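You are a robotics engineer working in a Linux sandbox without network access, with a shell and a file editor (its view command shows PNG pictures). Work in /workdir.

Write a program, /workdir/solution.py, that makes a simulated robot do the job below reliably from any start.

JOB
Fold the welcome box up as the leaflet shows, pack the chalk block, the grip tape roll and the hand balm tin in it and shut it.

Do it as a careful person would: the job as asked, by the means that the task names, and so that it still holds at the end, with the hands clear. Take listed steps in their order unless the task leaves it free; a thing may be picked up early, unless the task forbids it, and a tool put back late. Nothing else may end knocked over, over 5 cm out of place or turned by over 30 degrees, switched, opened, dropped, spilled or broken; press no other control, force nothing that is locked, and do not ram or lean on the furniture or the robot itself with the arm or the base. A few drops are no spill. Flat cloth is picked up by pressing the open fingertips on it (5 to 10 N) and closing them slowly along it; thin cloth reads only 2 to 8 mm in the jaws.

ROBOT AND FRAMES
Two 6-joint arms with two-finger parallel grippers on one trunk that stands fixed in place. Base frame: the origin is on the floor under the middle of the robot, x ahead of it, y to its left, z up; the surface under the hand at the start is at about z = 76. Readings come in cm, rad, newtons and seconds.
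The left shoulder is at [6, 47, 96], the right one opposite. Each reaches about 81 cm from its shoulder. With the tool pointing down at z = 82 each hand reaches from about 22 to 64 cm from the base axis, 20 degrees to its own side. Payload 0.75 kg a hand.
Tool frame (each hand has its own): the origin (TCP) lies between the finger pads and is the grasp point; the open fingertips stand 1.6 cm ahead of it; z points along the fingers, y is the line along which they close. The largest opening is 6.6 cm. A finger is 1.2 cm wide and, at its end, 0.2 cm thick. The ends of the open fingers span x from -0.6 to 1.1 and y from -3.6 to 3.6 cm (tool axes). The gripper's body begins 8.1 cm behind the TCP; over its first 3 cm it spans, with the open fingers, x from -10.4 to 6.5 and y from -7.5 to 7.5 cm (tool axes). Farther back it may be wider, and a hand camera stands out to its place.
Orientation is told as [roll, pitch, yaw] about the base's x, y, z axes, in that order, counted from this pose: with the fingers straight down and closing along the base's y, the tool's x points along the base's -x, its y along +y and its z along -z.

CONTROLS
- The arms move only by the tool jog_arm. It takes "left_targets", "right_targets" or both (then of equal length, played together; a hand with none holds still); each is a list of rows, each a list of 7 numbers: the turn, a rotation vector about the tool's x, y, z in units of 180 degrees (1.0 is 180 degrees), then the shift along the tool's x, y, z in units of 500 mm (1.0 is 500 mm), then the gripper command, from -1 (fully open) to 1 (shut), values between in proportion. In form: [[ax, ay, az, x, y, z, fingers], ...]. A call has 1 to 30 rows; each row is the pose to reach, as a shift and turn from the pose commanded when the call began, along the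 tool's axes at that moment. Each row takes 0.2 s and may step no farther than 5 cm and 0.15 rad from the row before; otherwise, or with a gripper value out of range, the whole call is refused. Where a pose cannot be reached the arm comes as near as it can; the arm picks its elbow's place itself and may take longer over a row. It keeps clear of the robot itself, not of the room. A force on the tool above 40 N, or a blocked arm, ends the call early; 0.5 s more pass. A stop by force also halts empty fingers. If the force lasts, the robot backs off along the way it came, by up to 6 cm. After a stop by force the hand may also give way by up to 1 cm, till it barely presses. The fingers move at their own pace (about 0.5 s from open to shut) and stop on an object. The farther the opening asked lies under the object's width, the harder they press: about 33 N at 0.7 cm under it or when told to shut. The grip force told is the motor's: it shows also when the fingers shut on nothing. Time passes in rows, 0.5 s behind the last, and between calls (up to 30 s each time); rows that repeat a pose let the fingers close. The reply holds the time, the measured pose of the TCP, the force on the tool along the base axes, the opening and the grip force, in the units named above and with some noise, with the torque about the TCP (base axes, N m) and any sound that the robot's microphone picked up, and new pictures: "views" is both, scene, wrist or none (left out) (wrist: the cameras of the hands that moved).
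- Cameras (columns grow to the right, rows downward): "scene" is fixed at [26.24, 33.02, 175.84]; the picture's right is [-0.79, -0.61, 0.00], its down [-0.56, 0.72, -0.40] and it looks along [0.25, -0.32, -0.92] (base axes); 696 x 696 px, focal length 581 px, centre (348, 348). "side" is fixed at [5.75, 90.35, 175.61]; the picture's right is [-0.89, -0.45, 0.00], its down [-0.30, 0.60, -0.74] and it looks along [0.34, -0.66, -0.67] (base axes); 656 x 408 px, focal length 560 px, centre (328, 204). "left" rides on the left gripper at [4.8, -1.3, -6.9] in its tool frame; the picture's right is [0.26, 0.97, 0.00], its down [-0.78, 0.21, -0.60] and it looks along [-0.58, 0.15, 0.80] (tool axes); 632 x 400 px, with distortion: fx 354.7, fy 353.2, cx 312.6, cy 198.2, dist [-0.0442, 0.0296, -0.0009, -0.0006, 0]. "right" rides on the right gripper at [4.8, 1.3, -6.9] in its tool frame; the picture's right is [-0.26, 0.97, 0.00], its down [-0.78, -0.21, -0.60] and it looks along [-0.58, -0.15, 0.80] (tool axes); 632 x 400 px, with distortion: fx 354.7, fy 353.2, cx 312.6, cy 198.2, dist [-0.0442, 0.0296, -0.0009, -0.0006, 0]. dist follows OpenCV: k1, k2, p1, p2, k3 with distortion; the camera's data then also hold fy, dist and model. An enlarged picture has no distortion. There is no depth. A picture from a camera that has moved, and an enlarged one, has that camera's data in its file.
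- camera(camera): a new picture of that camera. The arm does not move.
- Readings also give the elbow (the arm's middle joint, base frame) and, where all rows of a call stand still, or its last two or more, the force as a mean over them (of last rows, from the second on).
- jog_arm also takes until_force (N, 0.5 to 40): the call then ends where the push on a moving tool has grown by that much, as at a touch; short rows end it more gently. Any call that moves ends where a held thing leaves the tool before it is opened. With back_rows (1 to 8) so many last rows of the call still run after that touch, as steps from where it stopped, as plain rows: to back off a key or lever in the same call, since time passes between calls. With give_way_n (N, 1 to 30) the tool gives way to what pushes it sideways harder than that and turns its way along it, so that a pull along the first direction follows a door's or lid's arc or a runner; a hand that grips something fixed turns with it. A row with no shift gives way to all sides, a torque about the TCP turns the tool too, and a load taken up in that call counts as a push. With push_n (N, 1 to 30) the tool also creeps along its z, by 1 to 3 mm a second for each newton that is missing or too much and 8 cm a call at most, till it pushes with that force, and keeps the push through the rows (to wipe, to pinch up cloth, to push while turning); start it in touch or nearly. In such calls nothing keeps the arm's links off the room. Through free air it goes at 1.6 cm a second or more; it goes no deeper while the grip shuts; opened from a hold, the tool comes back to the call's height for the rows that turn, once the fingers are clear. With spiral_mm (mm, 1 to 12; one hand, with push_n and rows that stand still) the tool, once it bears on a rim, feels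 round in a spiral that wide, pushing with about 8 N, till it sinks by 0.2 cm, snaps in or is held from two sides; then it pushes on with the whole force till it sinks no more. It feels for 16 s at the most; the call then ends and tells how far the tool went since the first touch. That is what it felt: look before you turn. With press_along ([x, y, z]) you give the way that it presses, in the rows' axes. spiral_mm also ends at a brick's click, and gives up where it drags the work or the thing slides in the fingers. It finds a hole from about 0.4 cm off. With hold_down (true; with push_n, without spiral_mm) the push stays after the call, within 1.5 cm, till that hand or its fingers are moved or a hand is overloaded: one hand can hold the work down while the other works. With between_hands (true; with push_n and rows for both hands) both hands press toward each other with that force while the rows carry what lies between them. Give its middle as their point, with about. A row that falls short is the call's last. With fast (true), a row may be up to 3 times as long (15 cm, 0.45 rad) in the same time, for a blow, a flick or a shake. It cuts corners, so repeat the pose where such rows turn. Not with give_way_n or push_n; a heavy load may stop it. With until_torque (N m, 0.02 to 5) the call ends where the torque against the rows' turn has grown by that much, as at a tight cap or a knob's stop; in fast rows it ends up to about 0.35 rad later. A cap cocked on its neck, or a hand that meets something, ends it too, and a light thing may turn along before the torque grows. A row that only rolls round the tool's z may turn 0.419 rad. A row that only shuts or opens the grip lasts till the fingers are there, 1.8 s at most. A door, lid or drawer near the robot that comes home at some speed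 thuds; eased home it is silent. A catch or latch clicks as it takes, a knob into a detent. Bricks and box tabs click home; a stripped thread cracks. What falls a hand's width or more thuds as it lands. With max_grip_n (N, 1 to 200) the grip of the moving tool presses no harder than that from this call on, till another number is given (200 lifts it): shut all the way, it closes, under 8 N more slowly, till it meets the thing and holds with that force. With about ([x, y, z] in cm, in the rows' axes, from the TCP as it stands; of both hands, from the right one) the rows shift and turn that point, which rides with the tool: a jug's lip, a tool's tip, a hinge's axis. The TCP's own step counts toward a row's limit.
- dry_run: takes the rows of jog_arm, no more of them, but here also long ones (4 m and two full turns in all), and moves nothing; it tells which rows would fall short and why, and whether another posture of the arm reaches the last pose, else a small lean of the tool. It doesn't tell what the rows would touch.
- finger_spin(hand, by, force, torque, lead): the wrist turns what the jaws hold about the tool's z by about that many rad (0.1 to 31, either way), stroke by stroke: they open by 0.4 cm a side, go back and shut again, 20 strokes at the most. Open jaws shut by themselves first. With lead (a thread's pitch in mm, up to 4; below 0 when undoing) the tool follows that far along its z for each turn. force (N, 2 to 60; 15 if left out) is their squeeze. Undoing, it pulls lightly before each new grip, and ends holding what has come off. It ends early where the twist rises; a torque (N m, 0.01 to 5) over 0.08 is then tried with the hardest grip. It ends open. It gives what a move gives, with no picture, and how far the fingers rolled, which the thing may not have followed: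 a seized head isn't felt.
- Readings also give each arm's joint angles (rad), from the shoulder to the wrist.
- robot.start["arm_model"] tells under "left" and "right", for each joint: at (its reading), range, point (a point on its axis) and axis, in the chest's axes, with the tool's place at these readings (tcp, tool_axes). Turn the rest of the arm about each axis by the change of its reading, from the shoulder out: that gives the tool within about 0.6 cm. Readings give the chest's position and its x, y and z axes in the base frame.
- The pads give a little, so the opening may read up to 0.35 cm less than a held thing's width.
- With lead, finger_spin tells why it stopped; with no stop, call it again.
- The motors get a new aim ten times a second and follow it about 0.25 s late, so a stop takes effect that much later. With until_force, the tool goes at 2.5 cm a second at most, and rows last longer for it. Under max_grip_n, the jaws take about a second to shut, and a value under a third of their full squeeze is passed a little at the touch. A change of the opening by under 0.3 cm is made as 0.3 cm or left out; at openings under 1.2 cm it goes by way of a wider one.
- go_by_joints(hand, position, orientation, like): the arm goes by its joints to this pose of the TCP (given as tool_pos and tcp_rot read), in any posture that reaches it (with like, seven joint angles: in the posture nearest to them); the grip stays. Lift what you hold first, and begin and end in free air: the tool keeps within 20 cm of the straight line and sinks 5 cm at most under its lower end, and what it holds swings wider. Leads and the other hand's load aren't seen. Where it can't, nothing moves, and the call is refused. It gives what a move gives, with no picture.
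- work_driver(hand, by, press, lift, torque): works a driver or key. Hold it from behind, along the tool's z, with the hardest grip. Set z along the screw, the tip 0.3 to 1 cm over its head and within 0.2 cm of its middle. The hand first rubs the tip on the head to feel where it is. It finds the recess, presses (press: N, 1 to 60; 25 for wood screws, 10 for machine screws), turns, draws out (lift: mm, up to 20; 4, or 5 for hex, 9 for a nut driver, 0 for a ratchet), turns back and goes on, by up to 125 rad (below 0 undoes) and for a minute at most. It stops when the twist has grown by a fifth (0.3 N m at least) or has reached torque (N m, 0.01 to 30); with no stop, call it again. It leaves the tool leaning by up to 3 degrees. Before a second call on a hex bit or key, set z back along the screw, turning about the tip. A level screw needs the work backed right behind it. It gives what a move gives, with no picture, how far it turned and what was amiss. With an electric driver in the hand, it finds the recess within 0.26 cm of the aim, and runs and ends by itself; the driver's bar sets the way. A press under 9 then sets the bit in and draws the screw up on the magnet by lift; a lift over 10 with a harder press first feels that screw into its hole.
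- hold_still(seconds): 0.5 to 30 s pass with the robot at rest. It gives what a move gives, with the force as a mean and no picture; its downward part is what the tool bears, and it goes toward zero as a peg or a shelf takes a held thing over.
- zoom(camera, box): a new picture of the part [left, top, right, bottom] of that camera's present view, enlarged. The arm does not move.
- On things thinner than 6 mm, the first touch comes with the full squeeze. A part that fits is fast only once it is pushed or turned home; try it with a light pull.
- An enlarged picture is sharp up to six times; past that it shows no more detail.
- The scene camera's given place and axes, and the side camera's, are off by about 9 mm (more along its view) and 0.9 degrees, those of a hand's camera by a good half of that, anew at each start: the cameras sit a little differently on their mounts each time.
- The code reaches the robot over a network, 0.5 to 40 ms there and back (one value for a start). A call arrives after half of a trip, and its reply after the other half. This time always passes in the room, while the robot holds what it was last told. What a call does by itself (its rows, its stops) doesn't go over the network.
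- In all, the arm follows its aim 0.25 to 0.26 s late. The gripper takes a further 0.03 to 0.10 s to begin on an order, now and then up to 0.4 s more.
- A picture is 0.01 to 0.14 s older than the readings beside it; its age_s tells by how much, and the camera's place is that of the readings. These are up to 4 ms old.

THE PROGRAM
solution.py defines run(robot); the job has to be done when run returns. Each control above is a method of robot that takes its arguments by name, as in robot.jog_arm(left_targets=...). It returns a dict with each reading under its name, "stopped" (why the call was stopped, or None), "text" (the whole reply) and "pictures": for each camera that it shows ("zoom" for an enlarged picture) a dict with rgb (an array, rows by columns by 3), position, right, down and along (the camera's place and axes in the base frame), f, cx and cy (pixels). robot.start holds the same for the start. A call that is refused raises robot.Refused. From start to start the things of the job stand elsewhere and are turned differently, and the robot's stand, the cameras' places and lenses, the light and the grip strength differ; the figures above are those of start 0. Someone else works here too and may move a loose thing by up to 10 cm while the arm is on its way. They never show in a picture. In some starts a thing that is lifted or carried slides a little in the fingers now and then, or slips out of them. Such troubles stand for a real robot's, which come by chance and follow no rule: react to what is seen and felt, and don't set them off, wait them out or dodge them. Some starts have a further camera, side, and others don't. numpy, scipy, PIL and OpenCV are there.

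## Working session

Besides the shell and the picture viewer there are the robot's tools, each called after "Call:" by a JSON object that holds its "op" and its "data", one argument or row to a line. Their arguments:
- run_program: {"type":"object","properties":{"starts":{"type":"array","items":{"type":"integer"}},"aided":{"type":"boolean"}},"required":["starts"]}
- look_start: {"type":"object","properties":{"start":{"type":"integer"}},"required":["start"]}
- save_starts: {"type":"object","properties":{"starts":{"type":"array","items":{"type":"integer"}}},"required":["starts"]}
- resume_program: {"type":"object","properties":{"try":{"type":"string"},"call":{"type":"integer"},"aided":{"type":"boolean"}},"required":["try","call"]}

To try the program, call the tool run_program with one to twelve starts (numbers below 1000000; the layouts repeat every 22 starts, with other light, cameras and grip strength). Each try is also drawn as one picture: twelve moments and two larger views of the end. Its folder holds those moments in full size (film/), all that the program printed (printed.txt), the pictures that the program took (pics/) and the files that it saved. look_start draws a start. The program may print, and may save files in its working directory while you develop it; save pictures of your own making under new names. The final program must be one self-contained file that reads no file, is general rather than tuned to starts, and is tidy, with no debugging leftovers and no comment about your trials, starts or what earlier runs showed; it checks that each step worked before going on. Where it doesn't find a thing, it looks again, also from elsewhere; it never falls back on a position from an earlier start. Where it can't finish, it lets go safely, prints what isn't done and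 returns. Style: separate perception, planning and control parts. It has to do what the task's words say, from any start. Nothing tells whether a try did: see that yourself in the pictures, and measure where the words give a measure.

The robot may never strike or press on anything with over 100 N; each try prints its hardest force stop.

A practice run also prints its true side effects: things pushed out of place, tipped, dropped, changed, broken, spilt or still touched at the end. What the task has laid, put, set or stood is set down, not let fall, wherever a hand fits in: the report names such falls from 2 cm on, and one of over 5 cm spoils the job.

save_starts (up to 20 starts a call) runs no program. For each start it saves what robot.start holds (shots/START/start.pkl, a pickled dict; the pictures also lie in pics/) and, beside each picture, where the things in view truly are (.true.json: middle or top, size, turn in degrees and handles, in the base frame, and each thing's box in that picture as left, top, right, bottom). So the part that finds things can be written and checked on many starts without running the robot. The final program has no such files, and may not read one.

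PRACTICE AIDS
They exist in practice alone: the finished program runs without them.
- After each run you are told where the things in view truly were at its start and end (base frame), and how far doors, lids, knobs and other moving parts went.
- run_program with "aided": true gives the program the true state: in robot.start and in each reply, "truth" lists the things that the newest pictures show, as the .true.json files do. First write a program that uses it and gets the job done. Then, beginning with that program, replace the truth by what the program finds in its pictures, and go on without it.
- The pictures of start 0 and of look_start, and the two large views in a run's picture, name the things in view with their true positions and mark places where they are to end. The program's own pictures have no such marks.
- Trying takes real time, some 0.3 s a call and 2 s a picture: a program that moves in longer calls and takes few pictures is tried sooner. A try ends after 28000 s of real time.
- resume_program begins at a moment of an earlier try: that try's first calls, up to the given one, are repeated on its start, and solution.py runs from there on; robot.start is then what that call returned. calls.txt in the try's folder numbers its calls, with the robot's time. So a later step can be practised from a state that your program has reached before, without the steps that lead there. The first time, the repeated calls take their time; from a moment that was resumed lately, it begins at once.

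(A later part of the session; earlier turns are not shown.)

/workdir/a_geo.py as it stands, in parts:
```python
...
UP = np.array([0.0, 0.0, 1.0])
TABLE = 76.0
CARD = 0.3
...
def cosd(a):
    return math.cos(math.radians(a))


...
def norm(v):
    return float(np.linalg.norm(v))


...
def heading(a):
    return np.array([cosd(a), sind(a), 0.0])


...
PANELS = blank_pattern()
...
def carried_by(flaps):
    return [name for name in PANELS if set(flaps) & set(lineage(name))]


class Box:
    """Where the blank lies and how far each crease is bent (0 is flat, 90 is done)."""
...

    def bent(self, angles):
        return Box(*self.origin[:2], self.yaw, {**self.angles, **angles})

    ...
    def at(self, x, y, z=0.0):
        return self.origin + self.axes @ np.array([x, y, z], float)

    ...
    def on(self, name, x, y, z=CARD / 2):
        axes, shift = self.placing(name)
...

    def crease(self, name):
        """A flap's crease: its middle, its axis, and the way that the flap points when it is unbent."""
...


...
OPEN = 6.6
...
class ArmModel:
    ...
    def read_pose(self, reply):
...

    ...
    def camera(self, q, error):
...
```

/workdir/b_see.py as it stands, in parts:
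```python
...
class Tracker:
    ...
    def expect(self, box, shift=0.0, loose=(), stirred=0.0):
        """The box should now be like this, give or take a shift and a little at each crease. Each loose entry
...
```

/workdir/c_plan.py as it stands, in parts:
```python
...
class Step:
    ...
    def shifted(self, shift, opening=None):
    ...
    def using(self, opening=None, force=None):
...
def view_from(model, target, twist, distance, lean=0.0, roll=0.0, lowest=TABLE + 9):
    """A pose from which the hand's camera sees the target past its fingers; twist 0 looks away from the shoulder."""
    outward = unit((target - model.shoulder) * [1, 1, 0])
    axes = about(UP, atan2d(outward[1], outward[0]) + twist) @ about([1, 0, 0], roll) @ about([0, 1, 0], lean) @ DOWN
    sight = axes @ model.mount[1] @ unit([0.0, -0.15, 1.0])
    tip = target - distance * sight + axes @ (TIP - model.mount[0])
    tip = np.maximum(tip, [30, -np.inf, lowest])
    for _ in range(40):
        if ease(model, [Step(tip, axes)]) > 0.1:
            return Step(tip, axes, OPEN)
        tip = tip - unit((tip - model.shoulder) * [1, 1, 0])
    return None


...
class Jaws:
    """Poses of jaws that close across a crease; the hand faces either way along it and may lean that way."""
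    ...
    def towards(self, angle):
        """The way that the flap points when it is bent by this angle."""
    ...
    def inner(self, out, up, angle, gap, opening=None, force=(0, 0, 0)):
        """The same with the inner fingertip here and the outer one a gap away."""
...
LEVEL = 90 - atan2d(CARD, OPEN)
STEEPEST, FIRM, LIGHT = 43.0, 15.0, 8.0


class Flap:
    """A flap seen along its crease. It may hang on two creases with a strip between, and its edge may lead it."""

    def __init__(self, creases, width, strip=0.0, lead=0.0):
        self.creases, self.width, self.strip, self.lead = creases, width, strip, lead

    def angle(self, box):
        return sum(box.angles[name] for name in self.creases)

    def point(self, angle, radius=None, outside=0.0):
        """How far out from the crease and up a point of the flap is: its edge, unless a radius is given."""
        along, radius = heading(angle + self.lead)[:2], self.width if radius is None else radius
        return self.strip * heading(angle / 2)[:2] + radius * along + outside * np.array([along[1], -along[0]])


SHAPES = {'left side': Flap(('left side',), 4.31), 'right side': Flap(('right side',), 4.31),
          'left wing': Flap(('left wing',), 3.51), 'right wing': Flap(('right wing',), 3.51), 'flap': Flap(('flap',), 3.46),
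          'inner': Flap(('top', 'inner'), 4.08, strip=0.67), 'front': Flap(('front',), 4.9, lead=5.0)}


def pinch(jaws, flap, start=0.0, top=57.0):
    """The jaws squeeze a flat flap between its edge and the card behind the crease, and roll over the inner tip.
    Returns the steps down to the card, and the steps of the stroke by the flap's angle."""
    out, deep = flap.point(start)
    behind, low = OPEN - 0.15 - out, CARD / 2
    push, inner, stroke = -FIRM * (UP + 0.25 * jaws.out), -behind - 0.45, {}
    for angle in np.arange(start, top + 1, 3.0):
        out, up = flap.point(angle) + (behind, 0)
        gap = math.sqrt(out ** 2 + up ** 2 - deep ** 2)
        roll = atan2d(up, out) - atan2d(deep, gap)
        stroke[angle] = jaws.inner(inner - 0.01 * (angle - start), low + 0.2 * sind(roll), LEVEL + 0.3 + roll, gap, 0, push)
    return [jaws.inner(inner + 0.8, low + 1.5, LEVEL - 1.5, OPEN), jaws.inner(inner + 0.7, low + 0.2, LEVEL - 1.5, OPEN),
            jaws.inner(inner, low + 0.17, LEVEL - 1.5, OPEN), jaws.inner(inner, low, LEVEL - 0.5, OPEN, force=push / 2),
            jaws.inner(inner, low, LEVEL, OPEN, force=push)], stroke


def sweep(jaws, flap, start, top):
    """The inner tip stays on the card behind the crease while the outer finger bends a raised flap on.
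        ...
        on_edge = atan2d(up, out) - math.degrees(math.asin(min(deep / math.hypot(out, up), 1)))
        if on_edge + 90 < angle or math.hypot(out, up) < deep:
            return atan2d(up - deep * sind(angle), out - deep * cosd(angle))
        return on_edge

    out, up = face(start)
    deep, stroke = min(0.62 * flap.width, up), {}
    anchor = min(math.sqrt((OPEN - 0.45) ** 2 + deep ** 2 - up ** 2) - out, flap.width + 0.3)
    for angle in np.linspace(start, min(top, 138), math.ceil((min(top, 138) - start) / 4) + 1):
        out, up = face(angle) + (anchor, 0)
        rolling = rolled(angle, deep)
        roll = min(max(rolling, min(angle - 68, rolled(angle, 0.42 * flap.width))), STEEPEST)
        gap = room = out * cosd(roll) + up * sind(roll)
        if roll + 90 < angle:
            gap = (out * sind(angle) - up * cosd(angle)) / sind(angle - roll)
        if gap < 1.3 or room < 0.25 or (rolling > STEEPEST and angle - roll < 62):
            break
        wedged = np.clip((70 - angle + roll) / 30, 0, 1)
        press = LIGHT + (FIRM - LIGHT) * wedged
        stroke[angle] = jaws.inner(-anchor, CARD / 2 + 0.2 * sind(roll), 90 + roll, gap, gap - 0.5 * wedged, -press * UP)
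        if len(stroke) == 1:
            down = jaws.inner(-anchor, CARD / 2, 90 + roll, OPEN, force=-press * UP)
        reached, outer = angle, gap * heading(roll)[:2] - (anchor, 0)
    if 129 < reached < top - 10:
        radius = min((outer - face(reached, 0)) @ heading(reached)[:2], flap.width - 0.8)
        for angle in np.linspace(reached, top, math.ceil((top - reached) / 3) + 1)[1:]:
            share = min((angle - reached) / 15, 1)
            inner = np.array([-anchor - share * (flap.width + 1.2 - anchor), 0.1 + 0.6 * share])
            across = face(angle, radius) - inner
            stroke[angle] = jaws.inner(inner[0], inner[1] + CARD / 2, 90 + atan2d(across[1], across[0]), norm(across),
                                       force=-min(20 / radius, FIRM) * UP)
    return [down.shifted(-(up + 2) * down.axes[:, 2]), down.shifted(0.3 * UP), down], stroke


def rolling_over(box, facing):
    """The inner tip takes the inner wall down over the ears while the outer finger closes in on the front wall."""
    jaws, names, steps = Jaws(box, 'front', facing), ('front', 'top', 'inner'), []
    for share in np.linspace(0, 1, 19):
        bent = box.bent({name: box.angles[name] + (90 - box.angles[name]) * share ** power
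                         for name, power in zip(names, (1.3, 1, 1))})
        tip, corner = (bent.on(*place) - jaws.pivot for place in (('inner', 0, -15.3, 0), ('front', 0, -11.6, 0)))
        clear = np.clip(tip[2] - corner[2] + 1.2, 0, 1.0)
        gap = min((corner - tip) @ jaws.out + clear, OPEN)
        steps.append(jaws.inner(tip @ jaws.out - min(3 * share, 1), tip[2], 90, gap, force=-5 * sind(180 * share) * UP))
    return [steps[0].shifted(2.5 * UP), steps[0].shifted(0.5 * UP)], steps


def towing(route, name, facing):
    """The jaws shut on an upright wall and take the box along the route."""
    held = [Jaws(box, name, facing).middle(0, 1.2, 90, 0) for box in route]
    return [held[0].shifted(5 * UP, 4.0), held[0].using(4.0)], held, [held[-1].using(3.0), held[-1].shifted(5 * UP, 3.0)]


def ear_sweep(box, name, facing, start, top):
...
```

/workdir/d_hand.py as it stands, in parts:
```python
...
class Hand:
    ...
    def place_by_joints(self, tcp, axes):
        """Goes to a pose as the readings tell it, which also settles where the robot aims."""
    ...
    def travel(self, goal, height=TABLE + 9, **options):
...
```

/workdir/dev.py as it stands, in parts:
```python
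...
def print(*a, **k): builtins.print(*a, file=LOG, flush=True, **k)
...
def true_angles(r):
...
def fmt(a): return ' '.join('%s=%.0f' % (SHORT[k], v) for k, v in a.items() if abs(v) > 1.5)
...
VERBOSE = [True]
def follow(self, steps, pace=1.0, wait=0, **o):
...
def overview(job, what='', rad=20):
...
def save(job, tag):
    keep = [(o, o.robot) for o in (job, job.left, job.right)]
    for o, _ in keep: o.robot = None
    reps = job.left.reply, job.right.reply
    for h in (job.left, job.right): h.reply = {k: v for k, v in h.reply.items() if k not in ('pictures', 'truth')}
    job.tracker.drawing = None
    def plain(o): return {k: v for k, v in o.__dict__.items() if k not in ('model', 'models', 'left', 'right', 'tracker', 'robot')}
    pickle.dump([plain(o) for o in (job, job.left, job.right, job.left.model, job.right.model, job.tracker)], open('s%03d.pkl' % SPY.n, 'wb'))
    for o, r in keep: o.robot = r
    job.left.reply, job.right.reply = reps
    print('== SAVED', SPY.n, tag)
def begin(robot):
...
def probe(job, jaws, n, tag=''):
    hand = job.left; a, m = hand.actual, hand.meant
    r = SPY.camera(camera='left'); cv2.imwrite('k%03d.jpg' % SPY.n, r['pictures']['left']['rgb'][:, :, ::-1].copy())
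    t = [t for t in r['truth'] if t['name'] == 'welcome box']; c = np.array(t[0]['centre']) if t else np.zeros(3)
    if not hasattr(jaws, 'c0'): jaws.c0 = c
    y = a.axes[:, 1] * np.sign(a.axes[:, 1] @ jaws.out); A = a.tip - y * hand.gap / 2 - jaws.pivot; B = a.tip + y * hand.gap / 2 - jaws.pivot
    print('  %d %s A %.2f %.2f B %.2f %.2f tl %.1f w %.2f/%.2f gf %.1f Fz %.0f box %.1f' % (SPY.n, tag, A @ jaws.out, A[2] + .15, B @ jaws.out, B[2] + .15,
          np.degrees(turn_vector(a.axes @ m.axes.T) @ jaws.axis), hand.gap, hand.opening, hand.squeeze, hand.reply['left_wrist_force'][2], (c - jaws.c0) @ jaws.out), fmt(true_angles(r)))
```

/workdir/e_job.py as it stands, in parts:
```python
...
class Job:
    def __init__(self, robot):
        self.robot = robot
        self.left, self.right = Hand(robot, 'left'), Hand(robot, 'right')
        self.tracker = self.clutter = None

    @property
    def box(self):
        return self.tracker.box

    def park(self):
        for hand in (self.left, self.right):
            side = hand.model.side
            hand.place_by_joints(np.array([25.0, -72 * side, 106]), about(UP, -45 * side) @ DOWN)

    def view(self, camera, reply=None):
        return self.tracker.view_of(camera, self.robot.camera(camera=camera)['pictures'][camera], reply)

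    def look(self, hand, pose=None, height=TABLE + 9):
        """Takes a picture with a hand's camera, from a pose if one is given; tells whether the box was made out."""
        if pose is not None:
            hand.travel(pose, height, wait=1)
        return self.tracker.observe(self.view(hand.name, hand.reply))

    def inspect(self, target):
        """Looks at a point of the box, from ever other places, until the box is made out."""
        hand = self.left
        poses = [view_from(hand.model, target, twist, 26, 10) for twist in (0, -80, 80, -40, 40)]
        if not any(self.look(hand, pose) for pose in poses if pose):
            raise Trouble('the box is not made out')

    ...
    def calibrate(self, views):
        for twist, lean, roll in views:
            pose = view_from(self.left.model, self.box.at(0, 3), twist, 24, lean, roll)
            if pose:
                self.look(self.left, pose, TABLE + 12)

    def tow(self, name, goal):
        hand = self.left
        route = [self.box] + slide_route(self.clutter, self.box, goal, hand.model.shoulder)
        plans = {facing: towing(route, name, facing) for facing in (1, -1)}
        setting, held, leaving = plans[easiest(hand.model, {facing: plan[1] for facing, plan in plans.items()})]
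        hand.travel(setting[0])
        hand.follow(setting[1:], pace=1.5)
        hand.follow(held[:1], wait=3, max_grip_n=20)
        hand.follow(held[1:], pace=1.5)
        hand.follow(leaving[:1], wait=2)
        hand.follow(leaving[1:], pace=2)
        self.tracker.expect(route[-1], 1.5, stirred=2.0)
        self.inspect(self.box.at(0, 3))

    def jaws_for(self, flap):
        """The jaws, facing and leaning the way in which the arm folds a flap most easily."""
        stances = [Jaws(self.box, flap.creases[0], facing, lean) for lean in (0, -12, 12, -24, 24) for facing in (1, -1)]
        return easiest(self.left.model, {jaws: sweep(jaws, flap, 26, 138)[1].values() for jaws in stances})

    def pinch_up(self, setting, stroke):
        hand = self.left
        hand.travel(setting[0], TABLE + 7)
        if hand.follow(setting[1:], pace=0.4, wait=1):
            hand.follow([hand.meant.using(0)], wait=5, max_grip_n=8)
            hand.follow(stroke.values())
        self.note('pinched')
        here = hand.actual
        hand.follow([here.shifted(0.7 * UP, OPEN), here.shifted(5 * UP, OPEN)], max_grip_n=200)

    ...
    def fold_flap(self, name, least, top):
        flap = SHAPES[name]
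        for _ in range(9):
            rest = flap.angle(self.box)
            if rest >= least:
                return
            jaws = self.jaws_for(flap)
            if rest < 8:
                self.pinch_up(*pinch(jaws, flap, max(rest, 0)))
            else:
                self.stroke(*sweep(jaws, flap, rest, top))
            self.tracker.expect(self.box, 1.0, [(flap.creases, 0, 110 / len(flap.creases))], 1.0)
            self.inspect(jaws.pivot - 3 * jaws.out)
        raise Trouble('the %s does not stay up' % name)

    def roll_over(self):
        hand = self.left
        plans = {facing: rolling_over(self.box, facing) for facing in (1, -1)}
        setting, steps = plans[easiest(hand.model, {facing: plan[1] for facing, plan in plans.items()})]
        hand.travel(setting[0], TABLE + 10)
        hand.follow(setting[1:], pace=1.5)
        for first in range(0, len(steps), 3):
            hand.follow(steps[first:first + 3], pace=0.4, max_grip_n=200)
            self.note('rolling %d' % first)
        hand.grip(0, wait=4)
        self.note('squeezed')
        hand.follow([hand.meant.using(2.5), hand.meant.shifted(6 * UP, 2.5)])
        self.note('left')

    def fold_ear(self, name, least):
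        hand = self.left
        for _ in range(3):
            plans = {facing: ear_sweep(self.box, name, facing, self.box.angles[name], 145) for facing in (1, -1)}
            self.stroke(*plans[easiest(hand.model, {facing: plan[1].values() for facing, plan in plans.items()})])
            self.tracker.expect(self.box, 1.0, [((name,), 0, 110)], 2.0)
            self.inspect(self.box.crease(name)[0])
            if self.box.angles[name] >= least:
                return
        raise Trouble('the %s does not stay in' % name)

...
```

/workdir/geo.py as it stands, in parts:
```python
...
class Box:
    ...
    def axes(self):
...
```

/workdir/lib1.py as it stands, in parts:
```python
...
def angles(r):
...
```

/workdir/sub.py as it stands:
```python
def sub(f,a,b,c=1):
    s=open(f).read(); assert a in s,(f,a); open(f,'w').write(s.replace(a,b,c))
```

```bash
cd /workdir && python3 montage.py /tmp/m.png 2 632 runs/036_start0/k{142,169,172,179}.jpg; python3 t_log.py 036_start0 | sed -n 20,30p | cut -c1-200
```

```text
F [  0.     0.   -11.13] lag [ 0.2   0.57 -0.12] tilt 42 dq [ -7.3   -3.79   0.55 -20.08 -10.9    0.67] band [-1.  1.  1.  1.  1. -1.] Czz 0.169 [-6.1, -1.7, 20.8]
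F [  0.     0.   -11.13] lag [ 0.2   0.57 -0.12] tilt 42 dq [ -8.05  -3.14   0.66 -17.93  -9.62  -1.77] band [-1.  1.  1.  1.  1. -1.] Czz 0.169 [-7.8, -0.8, 20.5]
F [  0.     0.   -13.79] lag [ 0.17  0.7  -0.04] tilt 7 dq [ -9.54  -5.07  10.44 -17.28  -8.53  -3.68] band [-1. -1.  1.  1. -1. -1.] Czz 0.157 [7.5, -4.4, 12.7]
F [ 0.    0.   -8.47] lag [ 0.19  0.39 -0.02] tilt 31 dq [ -3.63  -2.77  -1.75 -20.92  -5.33   1.99] band [-1.  1.  1.  1.  1. -1.] Czz 0.159 [-1.0, -2.2, 16.9]
F [  0.     0.   -12.79] lag [-0.04  0.31 -0.7 ] tilt 1 dq [ -2.69  14.85   3.42  -9.44 -12.03   0.93] band [ 1.  1. -1. -1.  1.  1.] Czz 0.143 [-8.8, 1.6, 12.1]
F [  0.     0.   -12.32] lag [ 0.2   0.54 -0.07] tilt 12 dq [ -6.4   -0.84   1.78 -20.64  -4.79   1.21] band [-1. -1.  1.  1. -1. -1.] Czz 0.146 [10.1, -4.7, 8.0]
F [ 0.    0.   -8.47] lag [ 0.2   0.28 -0.01] tilt 31 dq [ -1.03  -1.28  -4.58 -19.69  -4.84   3.46] band [-1.  1.  1.  1.  1. -1.] Czz 0.149 [-0.6, -2.9, 16.9]
F [  0.     0.   -10.92] lag [-0.05  0.6  -0.69] tilt 2 dq [ -7.43  13.61   6.71 -15.61 -12.6    2.01] band [ 1.  1. -1. -1.  1.  1.] Czz 0.135 [-10.6, 3.8, 8.8]
F [  0.     0.   -11.63] lag [ 0.15  0.46 -0.06] tilt 14 dq [ -5.47  -0.27   0.68 -17.19  -5.02  -0.88] band [-1.   -1.    1.    1.   -0.55 -1.  ] Czz 0.136 [8.6, -3.4, 6.1]
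F [ 0.    0.   -8.47] lag [ 0.17  0.3  -0.07] tilt 31 dq [  0.1    0.19  -6.18 -22.69  -5.13   4.84] band [-1.  1.  1.  1.  1. -1.] Czz 0.140 [-1.3, -3.5, 15.3]
F [  0.     0.   -10.17] lag [-0.03  0.52 -0.71] tilt 2 dq [ -6.15  18.98  -1.72 -16.58  -4.84   5.97] band [ 1.  1. -1. -1.  1.  1.] Czz 0.127 [-10.0, 1.5, 4.9]
```

View /tmp/m.png

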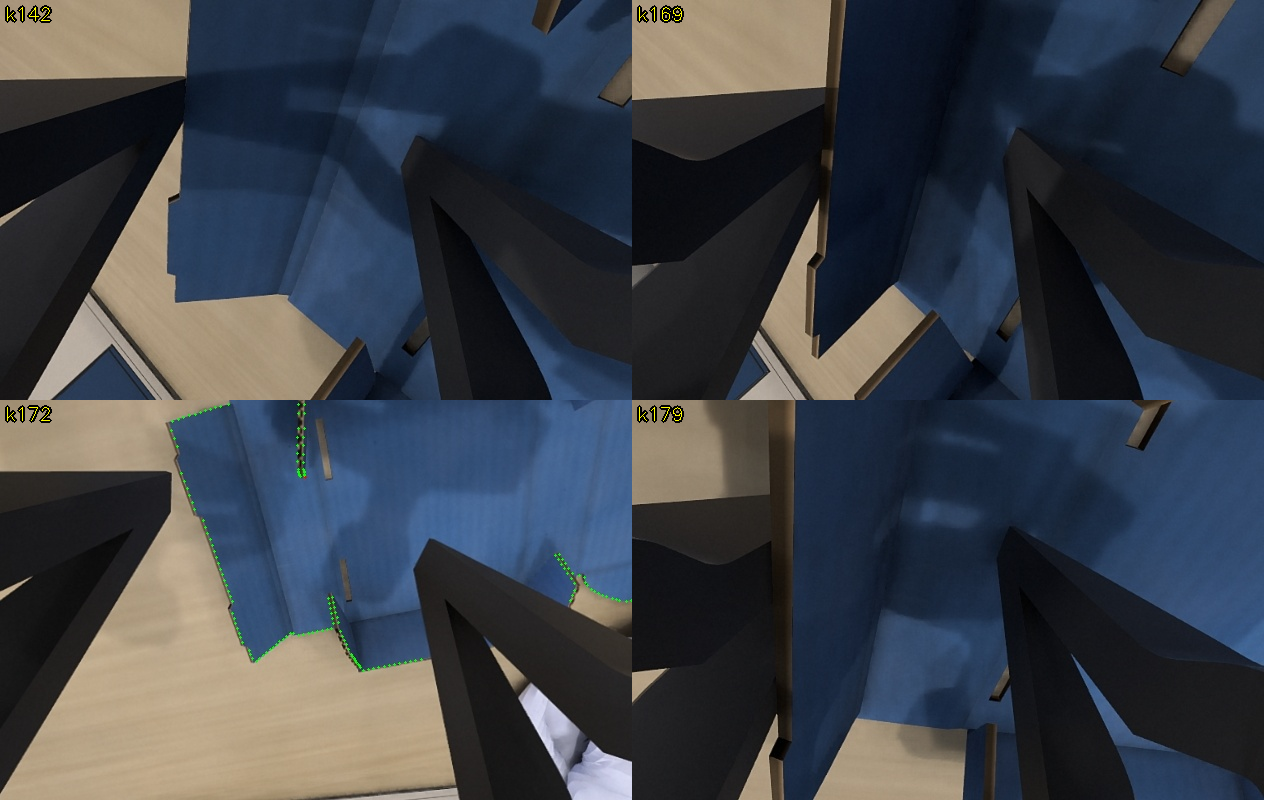

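```bash
cd /workdir && cat mk.py && python3 - <<'E'
s=open('dev.py').read()
s+='''
def truth_box(job):
    """the true box in the estimate's frame (dev only)"""
    ang, tb = {}, None
    for cam in ('scene', 'left'):
        r = SPY.camera(camera=cam); ang.update(true_angles(r))
        tb = next((t for t in r.get('truth', []) if t['name'] == 'welcome box'), tb)
    return Box(tb['centre'][0] + 0.8, tb['centre'][1], tb['yaw'], {**job.box.angles, **ang})
def resync(job):
    for h in (job.left, job.right):
        h.reply = SPY.start; h.opening = OPEN; h.place_by_joints(*h.model.read_pose(SPY.start))
    job.tracker.expect(truth_box(job), 0.5, stirred=1.0); job.inspect(job.box.at(0, -3))
_inspect = Job.inspect
def inspect(self, *a, **k):
    _inspect(self, *a, **k); save(self, None)
Job.inspect = inspect
'''
s=s.replace("    print('== SAVED', SPY.n, tag)","    if tag: print('== SAVED', SPY.n, tag)")
s=s.replace("""c - jaws.c0) @ jaws.out), fmt(true_angles(r)))""","""c - jaws.c0) @ jaws.out), fmt({k: v for k, v in true_angles(r).items() if k in n}))""")
open('dev.py','w').write(s)
E
cat > mk.py <<'E'
import sys, base64, zlib
parts = ['a_geo.py', 'b_see.py', 'c_plan.py', 'd_hand.py', 'e_job.py']
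s = '\n'.join(open(p).read() for p in parts)
if sys.argv[1:] != ['final']:
    s += open('dev.py').read() + '\n\n' + open('e.py').read()
    if len(sys.argv) > 2:
        s += '\nRESUME_AT = %s\nRESUME = %r\n' % (sys.argv[-1], base64.b64encode(zlib.compress(open('%s/s%03d.pkl' % (sys.argv[1], int(sys.argv[2])), 'rb').read())).decode())
open('solution.py', 'w').write(s); compile(s, 'solution.py', 'exec')
E
cat > e.py <<'E'
def trial(job):
    VERBOSE[0]=False
    resync(job)
    flap=SHAPES['inner']; hand=job.left
    jaws=job.jaws_for(flap); print('stance',jaws.facing,jaws.lean)
    setting,stroke=sweep(jaws,flap,flap.angle(job.box),182)
    stroke={a:s.using(force=-15*UP) for a,s in stroke.items()}
    steps=list(stroke.values()); ang=list(stroke)
    hand.travel(setting[0],TABLE+7); hand.follow(setting[1:2],pace=1.5); hand.follow(setting[2:]+steps[:1],pace=0.5,wait=2,max_grip_n=8)
    for i in range(0,len(steps),2):
        if ang[i]<80: hand.follow(steps[i:i+2],pace=0.5); continue
        ok=hand.follow(steps[i:i+2],pace=0.5,wait=1,max_grip_n=25); probe(job,jaws,('top','inner','front'),'%.0f'%ang[i:i+2][-1])
        if not ok: break
E
python3 mk.py runs/036_start0 137 172
```

```text
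# python3 mk.py [runs/NNN_startS call]  -> dev solution.py (with resume state); python3 mk.py final -> tidy solution.py
import sys,base64,zlib
src=''.join(open(f).read() for f in ('a_geo.py','b_see.py','c_plan.py','d_hand.py','e_job.py'))
if sys.argv[1:]!=['final']:
    src+=open('dev.py').read()+open('e.py').read()
    if len(sys.argv)>2: src+='\nRESUME_AT=%d\nRESUME=%r\n'%(int(sys.argv[2]),base64.b64encode(zlib.compress(open('%s/s%03d.pkl'%(sys.argv[1],int(sys.argv[2])),'rb').read())))
else: src=src.rstrip('\n')+'\n'
open('solution.py','w').write(src); compile(src,'solution.py','exec')
```

Call:
{"op": "resume_program", "data": {
  "try": "runs/036_start0",
  "call": 172,
  "aided": true
}}

```text
start 0: the program ran to its end; ended at 484 s after 43 calls; force stops 1, the hardest at 40 N; side effects: welcome front is still touched; welcome inner is still touched; picture: runs/037_start0/film.png
truly, at the start (base frame, cm): welcome box middle [43.4, 12.1, 76.1], turned -54.0 degrees; chalk block middle [54.4, -19.2, 78.3], turned 165.0 degrees; welcome box inside top [43.6, 12.2, 76.3], turned -54.0 degrees; grip tape roll middle [45.9, -16.3, 78.1], turned 161.0 degrees; hand balm tin middle [37.3, -13.4, 78.1], turned 161.0 degrees; welcome box left front ear middle [29.4, 15.1, 76.1], turned to -0.0 degrees (shut 90.0, open 0.0); welcome box inner wall middle [31.9, 3.6, 76.1], turned to 0.0 degrees (shut 90.0, open 0.0); welcome box wall top middle [33.9, 5.1, 76.1], turned to 0.0 degrees (shut 90.0, open 0.0); goods board middle [45.9, -16.3, 76.4], turned 161.0 degrees; welcome box front wall middle [35.9, 6.6, 76.1], turned to -0.0 degrees (shut 90.0, open 0.0); welcome box right front ear middle [42.1, -2.3, 76.1], turned to -0.0 degrees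 (shut 90.0, open 0.0); welcome box left side middle [37.0, 20.8, 76.1], turned to 0.0 degrees (shut 90.0, open 0.0); table box left latch middle [58.7, -32.7, 87.9], turned to 148.0 degrees (shut 0.0, open 150.0); welcome box right side middle [49.8, 3.4, 76.1], turned to -0.0 degrees (shut 90.0, open 0.0); welcome box left back ear middle [44.5, 26.3, 76.1], turned to 0.0 degrees (shut 90.0, open 0.0); welcome box back wall middle [51.0, 17.6, 76.1], turned to -0.0 degrees (shut 90.0, open 0.0)
truly, at the end (base frame, cm): welcome box middle [43.0, 39.3, 76.2], turned -1.0 degrees; chalk block middle [54.4, -19.2, 78.3], turned 165.0 degrees; welcome box inside top [43.0, 39.5, 76.3], turned -1.0 degrees; grip tape roll middle [45.9, -16.3, 78.1], turned 161.0 degrees; hand balm tin middle [37.3, -13.4, 78.1], turned 161.0 degrees; welcome box wall top middle [42.7, 27.7, 76.5], turned to 66.9 degrees (shut 90.0, open 0.0); welcome box inner wall middle [42.7, 26.8, 78.7], turned to 2.0 degrees (shut 90.0, open 0.0); welcome box front wall middle [42.8, 30.0, 76.1], turned to 0.0 degrees (shut 90.0, open 0.0); welcome box left front ear middle [35.8, 32.0, 79.1], turned to 75.6 degrees (shut 90.0, open 0.0); welcome box right front ear middle [50.2, 31.8, 79.3], turned to 78.4 degrees (shut 90.0, open 0.0); welcome box right side middle [52.7, 39.1, 78.1], turned to 60.9 degrees (shut 90.0, open 0.0); welcome box left side middle [33.6, 39.5, 78.2], turned to 68.4 degrees (shut 90.0, open 0.0); welcome box right back ear middle [50.8, 46.4, 79.2], turned to 79.3 degrees (shut 90.0, open 0.0); welcome box left back ear middle [35.9, 46.9, 79.0], turned to 74.8 degrees (shut 90.0, open 0.0); welcome box back wall middle [43.2, 48.6, 76.2], turned to -0.1 degrees (shut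 90.0, open 0.0); welcome box lid middle [43.4, 57.4, 76.2], turned to 0.0 degrees (shut 90.0, open 0.0)
truly, parts that move: welcome box left front ear turns from 90 (shut) to 0 (open) degrees: -0 at the start, -0 to 76.9 on the way, 75.6 at the end; welcome box inner wall turns from 90 (shut) to 0 (open) degrees: 0 at the start, -1.5 to 14.9 on the way, 2 at the end; welcome box wall top turns from 90 (shut) to 0 (open) degrees: 0 at the start, 0 to 114.6 on the way, 66.9 at the end; welcome box front wall turns from 90 (shut) to 0 (open) degrees: -0 at the start, -0.3 to 0.4 on the way, 0 at the end; welcome box right front ear turns from 90 (shut) to 0 (open) degrees: -0 at the start, -0.9 to 149.1 on the way, 78.4 at the end; welcome box left side turns from 90 (shut) to 0 (open) degrees: 0 at the start, 0 to 90.2 on the way, 68.4 at the end; table box left latch turns from 0 (shut) to 150 (open) degrees: 148 at the start, 148 to 148 on the way, 148 at the end; welcome box right side turns from 90 (shut) to 0 (open) degrees: -0 at the start, -0 to 70.9 on the way, 60.9 at the end
```

```bash
cd /workdir && cut -c1-200 runs/037_start0/log.txt; ls runs/037_start0/k*.jpg | tr '\n' ' '
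```

```text
178 t454 see left ok [136 137] [44.1 36.9 -1.5] top=48 inner=2 ls=68 lfe=76 lbe=75 rs=61 rfe=79 rbe=79 | true [43.2, 37.0] -1.0  lfe=76 ls=68 lbe=75 inner=2 rfe=78 top=49 rs=61 rbe=79
stance 1 0
  187 86 A -2.42 0.42 B 1.90 2.38 tl -0.2 w 4.75/4.80 gf 0.0 Fz 26 box 0.0 inner=5 top=76
  189 94 A -2.42 0.42 B 1.38 2.46 tl -0.3 w 4.32/4.52 gf 0.0 Fz 30 box 0.0 inner=7 top=83
  191 102 A -2.43 0.45 B 1.13 2.81 tl -0.4 w 4.28/4.27 gf 0.1 Fz 31 box 0.0 inner=7 top=88
  193 110 A -2.44 0.44 B 0.39 2.93 tl -0.7 w 3.78/4.05 gf 0.1 Fz 31 box 0.0 inner=9 top=98
  195 118 A -2.43 0.46 B 0.06 2.74 tl -0.5 w 3.38/3.58 gf 0.0 Fz 32 box 0.0 inner=9 top=103
  197 126 A -2.41 0.50 B -0.32 2.41 tl -0.4 w 2.84/3.01 gf 0.2 Fz 32 box 0.0 inner=10 top=109
  199 134 A -2.39 0.47 B -0.65 2.08 tl -0.3 w 2.38/2.47 gf 0.0 Fz 30 box 0.0 inner=10 top=115
  201 141 A -2.47 0.42 B -0.38 1.68 tl -0.1 w 2.45/2.57 gf 0.0 Fz 12 box -0.1 inner=6 top=111
  203 147 A -3.81 0.37 B -0.75 1.31 tl -0.3 w 3.20/3.29 gf 0.1 Fz 5 box -1.5 inner=4 top=91
  205 153 A -4.61 0.38 B -0.63 1.01 tl 0.2 w 4.03/4.14 gf 0.1 Fz 16 box -2.2 inner=2 top=75
  207 159 A -4.68 0.36 B -0.69 0.85 tl 0.1 w 4.03/4.07 gf 0.0 Fz 18 box -2.3 inner=2 top=73
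  209 164 A -4.75 0.36 B -0.70 0.74 tl 0.3 w 4.07/3.96 gf 0.1 Fz 16 box -2.3 inner=2 top=72
  211 170 A -4.81 0.34 B -0.93 0.52 tl -0.4 w 3.89/3.87 gf 0.1 Fz 18 box -2.4 top=71 inner=2
  213 176 A -4.83 0.34 B -0.91 0.40 tl 0.1 w 3.92/3.80 gf 0.1 Fz 17 box -2.4 top=69 inner=2
  215 182 A -4.83 0.36 B -0.91 0.27 tl 0.2 w 3.92/3.74 gf 0.0 Fz 18 box -2.4 top=67 inner=2
runs/037_start0/k178.jpg runs/037_start0/k187.jpg runs/037_start0/k189.jpg runs/037_start0/k191.jpg runs/037_start0/k193.jpg runs/037_start0/k195.jpg runs/037_start0/k197.jpg runs/037_start0/k199.jpg runs/037_start0/k201.jpg runs/037_start0/k203.jpg runs/037_start0/k205.jpg runs/037_start0/k207.jpg runs/037_start0/k209.jpg runs/037_start0/k211.jpg runs/037_start0/k213.jpg runs/037_start0/k215.jpg 
```

```bash
cd /workdir
python3 - <<'E'
from sub import sub
s=open('c_plan.py').read()
a=s.index("class Flap:"); b=s.index("def pinch(")
s=s[:a]+'''class Flap:
    """A flap seen along its crease."""

    def __init__(self, name, width):
        self.name, self.width = name, width

    def point(self, angle, radius=None, outside=0.0):
        """How far out from the crease and up a point of the flap is: its edge, unless a radius is given."""
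        along = heading(angle)[:2]
        return (self.width if radius is None else radius) * along + outside * np.array([along[1], -along[0]])

    def extent(self, box):
        """How far out from the crease the flap reaches, with all that hangs on it."""
        pivot, _, out = box.crease(self.name)
        return max((box.on(name, x, y, 0) - pivot) @ out for name in carried_by([self.name]) for x, y in PANELS[name][3]
                   if norm(np.cross(box.on(name, x, y) - pivot, out)) < 7.5 and 'ear' not in name and abs(x) != 6.33 and abs(x) != 3.2)


SHAPES = {name: Flap(name, width) for name, width in (
    ('left side', 4.31), ('right side', 4.31), ('left wing', 3.51), ('right wing', 3.51), ('flap', 3.46), ('top', 4.75),
    ('front', 4.46))}


'''+s[b:]
a=s.index("    def extent("); b=s.index("SHAPES =")
s=s[:a].rstrip('\n')+'\n\n\n'+s[b:]
s=s.replace("def pinch(jaws, flap, start=0.0, top=57.0):","def pinch(jaws, flap, start, overhang=0.0, top=57.0):")
s=s.replace("behind, low = OPEN - 0.15 - out, CARD / 2","behind, low = OPEN - 0.15 - out - overhang, CARD / 2")
s=s.replace("min(top, 138)","min(top, 146)")
s=s.replace("if 129 < reached < top - 10:","if 137 < reached < top - 10:")
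s=s.replace("STEEPEST, FIRM, LIGHT = 43.0, 15.0, 8.0","STEEPEST, FIRM, LIGHT = 43.0, 15.0, 8.0")
s=s.replace("press = LIGHT + (FIRM - LIGHT) * wedged","press = FIRM - 3 * (1 - wedged)")
s=s.replace("return [down.shifted(-(up + 2) * down.axes[:, 2]), down.shifted(0.3 * UP), down], stroke","return [down.shifted(-5.5 * down.axes[:, 2]), down.shifted(0.3 * UP), down], stroke")
a=s.index("def rolling_over("); b=s.index("def towing(")
s=s[:a]+'''def rolling_over(box, facing):
    """The back of the inner finger, then its tip, takes the inner wall down over the ears, while the outer finger
    closes in on the front wall."""
    jaws, names, steps = Jaws(box, 'front', facing), ('front', 'top', 'inner'), []
    first = [box.angles[name] for name in names]
    stages = np.array([first, [72, max(first[1], 80), 8], [80, 85, 35], [90, 90, 90]])
    for angle in np.linspace(sum(first), 270, 24):
        bent = box.bent({name: np.interp(angle, stages.sum(1), column) for name, column in zip(names, stages.T)})
        edge, corner = (bent.on(*place) - jaws.pivot for place in (('inner', 0, -16.22, 0), ('front', 0, -11.6, 0)))
        roll = np.interp(angle, [155, 200], [38, 0])
        tip = edge - 1.1 * jaws.towards(max(angle, 150)) + np.interp(angle, [160, 200], [0.2, 0]) * jaws.towards(roll)
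        gap = min((corner - tip) @ jaws.out + 1.5 * np.clip(tip[2] - corner[2] + 1.5, 0, 1), OPEN) if roll < 10 else 5.5
        drift, press = np.interp(angle, [sum(first), 190], [0, 1.5]), np.interp(angle, [sum(first), 160, 230, 270], [0, 5, 5, 0])
        steps.append(jaws.inner(tip @ jaws.out - drift, tip[2], 90 + roll, gap, force=-press * UP))
    above = jaws.towards(60)
    return [steps[0].shifted(3 * above), steps[0].shifted(0.6 * above)], steps


'''+s[b:]
open('c_plan.py','w').write(s)

s=open('e_job.py').read()
s=s.replace("Jaws(self.box, flap.creases[0], facing, lean)","Jaws(self.box, flap.name, facing, lean)")
s=s.replace("rest = flap.angle(self.box)","rest = self.box.angles[name]")
s=s.replace("""                self.pinch_up(*pinch(jaws, flap, max(rest, 0)))""","""                overhang = max(4.75 * cosd(self.box.angles['top']), 0) if name == 'front' else 0.0
                self.pinch_up(*pinch(jaws, flap, max(rest, 0), overhang))""")
s=s.replace("[(flap.creases, 0, 110 / len(flap.creases))]","[((name,), 0, 110)]")
s=s.replace("hand.travel(setting[0], TABLE + 7)","hand.travel(setting[0], self.box.height + 2)")
s=s.replace("""        hand.follow([here.shifted(0.7 * UP, OPEN), here.shifted(5 * UP, OPEN)], max_grip_n=200)""","""        hand.follow([here.shifted(0.7 * UP, OPEN), here.shifted(5 * UP, OPEN)])""")
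s=s.replace("hand.travel(setting[0], TABLE + 10)","hand.travel(setting[0], self.box.height + 2)")
s=s.replace("""    def look(self, hand, pose=None, height=TABLE + 9):""","""    def look(self, hand, pose=None):""").replace("hand.travel(pose, height, wait=1)","hand.travel(pose, max(self.box.height + 3, TABLE + 9), wait=1)").replace("self.look(self.left, pose, TABLE + 12)","self.look(self.left, pose)")
s=s.replace("poses = [view_from(hand.model, target, twist, 26, 10) for","poses = [view_from(hand.model, target, twist, 26, 10, lowest=self.box.height + 3) for")
s=s.replace("""        hand.travel(setting[0])
        hand.follow(setting[1:], pace=1.5)
        hand.follow(held[:1]""","""        hand.travel(setting[0], self.box.height + 2)
        hand.follow(setting[1:], pace=1.5)
        hand.follow(held[:1]""")
open('e_job.py','w').write(s)
sub('a_geo.py',"""    def bent(self, angles):""","""    @property
    def height(self):
        return max(self.on(name, x, y)[2] for name, panel in PANELS.items() for x, y in panel[3]) + CARD / 2

    def bent(self, angles):""")
sub('c_plan.py',"tip = np.maximum(tip, [30, -np.inf, lowest])","tip = np.maximum(tip, [30, -np.inf, max(lowest, TABLE + 9)])")
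E
cat > e.py <<'E'
def trial(job):
    VERBOSE[0]=False
    resync(job)
    job.tow('right side',Box(43,28,0))
    job.fold_flap('top',76,172)
    job.tow('left side',Box(43,28,0)); save(job,'top')
    job.fold_flap('front',42,92); save(job,'front'); overview(job)
    job.roll_over(); overview(job)
E
python3 mk.py runs/036_start0 137 172; cat > t_plan.py <<'E'
exec(''.join(open(f).read() for f in ('a_geo.py','b_see.py','c_plan.py')))
np.set_printoptions(precision=2,suppress=True,linewidth=200)
box=Box(0,0,0)
def show(j,st,every=3):
    for a,s in list(st.items())[::every]+[list(st.items())[-1]]:
        y=s.axes[:,1]*np.sign(s.axes[:,1]@j.out); A=s.tip-y*s.opening/2-j.pivot; B=s.tip+y*s.opening/2-j.pivot
        print('  %.0f A %.2f %.2f B %.2f %.2f roll %.0f op %.2f F %.0f'%(a,A@j.out,A[2],B@j.out,B[2],np.degrees(np.arcsin(y[2])),s.opening,s.force[2]))
for n,rest,top in (('top',20,172),('top',35,172),('top',49,172),('top',70,172)):
    f=SHAPES[n]; j=Jaws(box,n,1); print(n,rest); show(j,sweep(j,f,rest,top)[1],100)
b=box.bent(dict(front=46,top=78,inner=2)); show(Jaws(b,'front',1),dict(enumerate(rolling_over(b,1)[1])),2)
E
python3 t_plan.py
```

```text
top 20
  20 A -1.39 0.15 B 4.26 0.15 roll -0 op 5.65 F -15
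  75 A -1.45 0.45 B 2.06 3.52 roll 41 op 4.66 F -15
top 35
  35 A -1.92 0.15 B 3.73 0.15 roll -0 op 5.65 F -15
  172 A -5.95 0.85 B -1.55 0.37 roll -6 op 4.42 F -13
top 49
  49 A -2.51 0.18 B 3.21 0.55 roll 4 op 5.74 F -14
  172 A -5.95 0.85 B -1.94 0.42 roll -6 op 4.03 F -10
top 70
  70 A -3.45 0.22 B 2.33 1.56 roll 13 op 5.93 F -13
  172 A -5.95 0.85 B -2.52 0.51 roll -6 op 3.45 F -8
  0 A 1.45 6.62 B 5.79 10.00 roll 38 op 5.50 F -0
  2 A -0.17 6.42 B 4.16 9.81 roll 38 op 5.50 F -2
  4 A -1.70 6.00 B 2.63 9.38 roll 38 op 5.50 F -4
  6 A -2.86 5.50 B 1.87 8.31 roll 31 op 5.50 F -5
  8 A -3.54 4.82 B 1.62 6.72 roll 20 op 5.50 F -5
  10 A -4.10 4.14 B 1.05 5.01 roll 10 op 5.22 F -5
  12 A -4.25 3.48 B 0.36 3.48 roll -0 op 4.60 F -5
  14 A -4.12 2.88 B -0.72 2.88 roll -0 op 3.39 F -5
  16 A -3.86 2.35 B -0.87 2.35 roll -0 op 3.00 F -5
  18 A -3.51 1.91 B -1.00 1.91 roll -0 op 2.50 F -4
  20 A -3.07 1.58 B -1.14 1.58 roll -0 op 1.93 F -2
  22 A -2.58 1.38 B -1.28 1.38 roll -0 op 1.30 F -1
  23 A -2.32 1.33 B -1.35 1.33 roll -0 op 0.97 F -0
```

Call:
{"op": "resume_program", "data": {
  "try": "runs/036_start0",
  "call": 172,
  "aided": true
}}

```text
start 0: the program ran to its end; ended at 574 s after 50 calls; force stops 1, the hardest at 40 N; side effects: welcome is still touched; welcome inner is still touched; picture: runs/038_start0/film.png
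truly, at the start (base frame, cm): welcome box middle [43.4, 12.1, 76.1], turned -54.0 degrees; chalk block middle [54.4, -19.2, 78.3], turned 165.0 degrees; welcome box inside top [43.6, 12.2, 76.3], turned -54.0 degrees; grip tape roll middle [45.9, -16.3, 78.1], turned 161.0 degrees; hand balm tin middle [37.3, -13.4, 78.1], turned 161.0 degrees; welcome box left front ear middle [29.4, 15.1, 76.1], turned to -0.0 degrees (shut 90.0, open 0.0); welcome box inner wall middle [31.9, 3.6, 76.1], turned to 0.0 degrees (shut 90.0, open 0.0); welcome box wall top middle [33.9, 5.1, 76.1], turned to 0.0 degrees (shut 90.0, open 0.0); goods board middle [45.9, -16.3, 76.4], turned 161.0 degrees; welcome box front wall middle [35.9, 6.6, 76.1], turned to -0.0 degrees (shut 90.0, open 0.0); welcome box right front ear middle [42.1, -2.3, 76.1], turned to -0.0 degrees (shut 90.0, open 0.0); welcome box left side middle [37.0, 20.8, 76.1], turned to 0.0 degrees (shut 90.0, open 0.0); table box left latch middle [58.7, -32.7, 87.9], turned to 148.0 degrees (shut 0.0, open 150.0); welcome box right side middle [49.8, 3.4, 76.1], turned to -0.0 degrees (shut 90.0, open 0.0); welcome box left back ear middle [44.5, 26.3, 76.1], turned to 0.0 degrees (shut 90.0, open 0.0); welcome box back wall middle [51.0, 17.6, 76.1], turned to -0.0 degrees (shut 90.0, open 0.0)
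truly, at the end (base frame, cm): welcome box middle [37.6, 28.7, 96.1], turned 7.0 degrees; chalk block middle [54.4, -19.2, 78.3], turned 165.0 degrees; welcome box inside top [37.7, 28.7, 96.3], turned 7.0 degrees; grip tape roll middle [45.9, -16.3, 78.1], turned 161.0 degrees; hand balm tin middle [37.3, -13.4, 78.1], turned 161.0 degrees; welcome box inner wall middle [38.1, 18.8, 92.0], turned to 2.0 degrees (shut 90.0, open 0.0); welcome box front wall middle [37.5, 21.8, 90.1], turned to 29.0 degrees (shut 90.0, open 0.0); welcome box wall top middle [37.7, 19.7, 89.7], turned to 85.5 degrees (shut 90.0, open 0.0); welcome box right front ear middle [44.6, 22.4, 91.4], turned to 78.7 degrees (shut 90.0, open 0.0); welcome box left front ear middle [31.3, 20.8, 93.5], turned to 76.2 degrees (shut 90.0, open 0.0); welcome box right side middle [47.2, 28.3, 95.9], turned to 71.1 degrees (shut 90.0, open 0.0); welcome box left side middle [29.0, 26.0, 99.0], turned to 74.1 degrees (shut 90.0, open 0.0); welcome box right back ear middle [45.4, 32.4, 102.1], turned to 79.2 degrees (shut 90.0, open 0.0); welcome box left back ear middle [31.7, 30.9, 104.5], turned to 74.7 degrees (shut 90.0, open 0.0); welcome box back wall middle [38.0, 35.0, 103.0], turned to -1.1 degrees (shut 90.0, open 0.0); welcome box lid middle [38.4, 41.1, 109.3], turned to -0.3 degrees (shut 90.0, open 0.0)
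truly, parts that move: welcome box left front ear turns from 90 (shut) to 0 (open) degrees: -0 at the start, -0 to 90.4 on the way, 76.2 at the end; welcome box inner wall turns from 90 (shut) to 0 (open) degrees: 0 at the start, 0 to 7.3 on the way, 2 at the end; welcome box wall top turns from 90 (shut) to 0 (open) degrees: 0 at the start, 0 to 119.3 on the way, 85.5 at the end; welcome box front wall turns from 90 (shut) to 0 (open) degrees: -0 at the start, -0.5 to 61.5 on the way, 29 at the end; welcome box right front ear turns from 90 (shut) to 0 (open) degrees: -0 at the start, -0 to 93.6 on the way, 78.7 at the end; welcome box left side turns from 90 (shut) to 0 (open) degrees: 0 at the start, 0 to 90.1 on the way, 74.1 at the end; table box left latch turns from 0 (shut) to 150 (open) degrees: 148 at the start, 148 to 148 on the way, 148 at the end; welcome box right side turns from 90 (shut) to 0 (open) degrees: -0 at the start, -0 to 89.3 on the way, 71.1 at the end
```

```bash
cd /workdir && cut -c1-220 runs/038_start0/log.txt
```

```text
178 t454 see left ok [137 138] [44.1 36.9 -1.4] top=48 inner=2 ls=68 lfe=76 lbe=75 rs=61 rfe=79 rbe=79 | true [43.2, 37.0] -1.0  lfe=76 ls=68 lbe=75 inner=2 rfe=78 top=49 rs=61 rbe=79
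186 t478 see left ok [162 163] [42.9 27.9 -0.1] top=48 inner=2 ls=69 lfe=76 lbe=75 rs=71 rfe=79 rbe=80 | true [42.1, 28.0] 0.0  lbe=75 ls=68 lfe=76 rbe=79 rs=72 rfe=78 inner=2 top=49
193 note bent to 172 [41.9, 28.8, 76.2] 0.0 0 inner=2 top=119 rfe=80 lfe=77 rs=71 ls=68 rbe=79 lbe=75
197 t508 see left ok [151 154] [43.  29.8 -0.3] top=77 inner=2 ls=69 lfe=77 lbe=75 rs=72 rfe=79 rbe=79 | true [42.2, 29.8] 0.0  lfe=77 inner=2 top=77 rfe=79 ls=68 lbe=75 rs=71 rbe=79
205 t527 see left ok [157 162] [42.9 27.8 -0.4] top=76 inner=2 ls=73 lfe=78 lbe=76 rs=72 rfe=79 rbe=80 | true [42.1, 27.9] 0.0  lbe=75 ls=74 lfe=77 rbe=79 rs=71 rfe=79 inner=2 top=77
== SAVED 205 top
210 note pinched [42.2, 28.5, 76.1] -1.0 0 front=62 top=88 rfe=94 lfe=90 rs=71 ls=74 rbe=79 lbe=75
  >> 211 stopped in row 3 (left hand): the force on the tool passed its limit at 40 N (the readings are from after the stop); the commanded pose is now the measured one
213 t550 see left FAIL [ 15 193] [42.9 27.8 -0.4] top=76 inner=2 ls=73 lfe=78 lbe=76 rs=72 rfe=79 rbe=80 | true [41.9, 30.5] -33.0 tilt49 inner=2 front=28 top=86 rfe=79 lfe=76 rs=71 ls=74 rbe=79 lbe=75
215 t555 see left FAIL [  9 194] [42.9 27.8 -0.4] top=76 inner=2 ls=73 lfe=78 lbe=76 rs=72 rfe=79 rbe=80 | true [48.6, 25.4] -113.0 tilt49 inner=2 front=29 top=86 rfe=79 lfe=76 rs=71 ls=74 rbe=79 lbe=75
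218 t563 see left FAIL [ 12 207] [42.9 27.8 -0.4] top=76 inner=2 ls=73 lfe=78 lbe=76 rs=72 rfe=79 rbe=80 | true [35.7, 24.6] 47.0 tilt48 inner=2 front=29 top=86 rfe=79 lfe=76 rs=71 ls=74 rbe=79 lbe=75
220 t569 see left FAIL [ 10 210] [42.9 27.8 -0.4] top=76 inner=2 ls=73 lfe=78 lbe=76 rs=72 rfe=79 rbe=80 | true [46.2, 29.2] -73.0 tilt50 inner=2 front=29 top=86 rfe=79 lfe=76 rs=71 ls=74 rbe=79 lbe=75
222 t574 see left FAIL [ 15 211] [42.9 27.8 -0.4] top=76 inner=2 ls=73 lfe=78 lbe=76 rs=72 rfe=79 rbe=80 | true [37.6, 28.7] 7.0 tilt49 inner=2 front=29 top=86 rfe=79 lfe=76 rs=71 ls=74 rbe=79 lbe=75
Traceback (most recent call last):
  File "solution.py", line 1218, in run
    try: trial(job)
         ~~~~~^^^^^
  File "solution.py", line 1254, in trial
    job.fold_flap('front',42,92); save(job,'front'); overview(job)
    ~~~~~~~~~~~~~^^^^^^^^^^^^^^^
  File "solution.py", line 1104, in fold_flap
    self.inspect(jaws.pivot - 3 * jaws.out)
    ~~~~~~~~~~~~^^^^^^^^^^^^^^^^^^^^^^^^^^^
  File "solution.py", line 1244, in inspect
    _inspect(self, *a, **k); save(self, None)
    ~~~~~~~~^^^^^^^^^^^^^^^
  File "solution.py", line 1033, in inspect
    raise Trouble('the box is not made out')
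<run_path>.Trouble: the box is not made out
```

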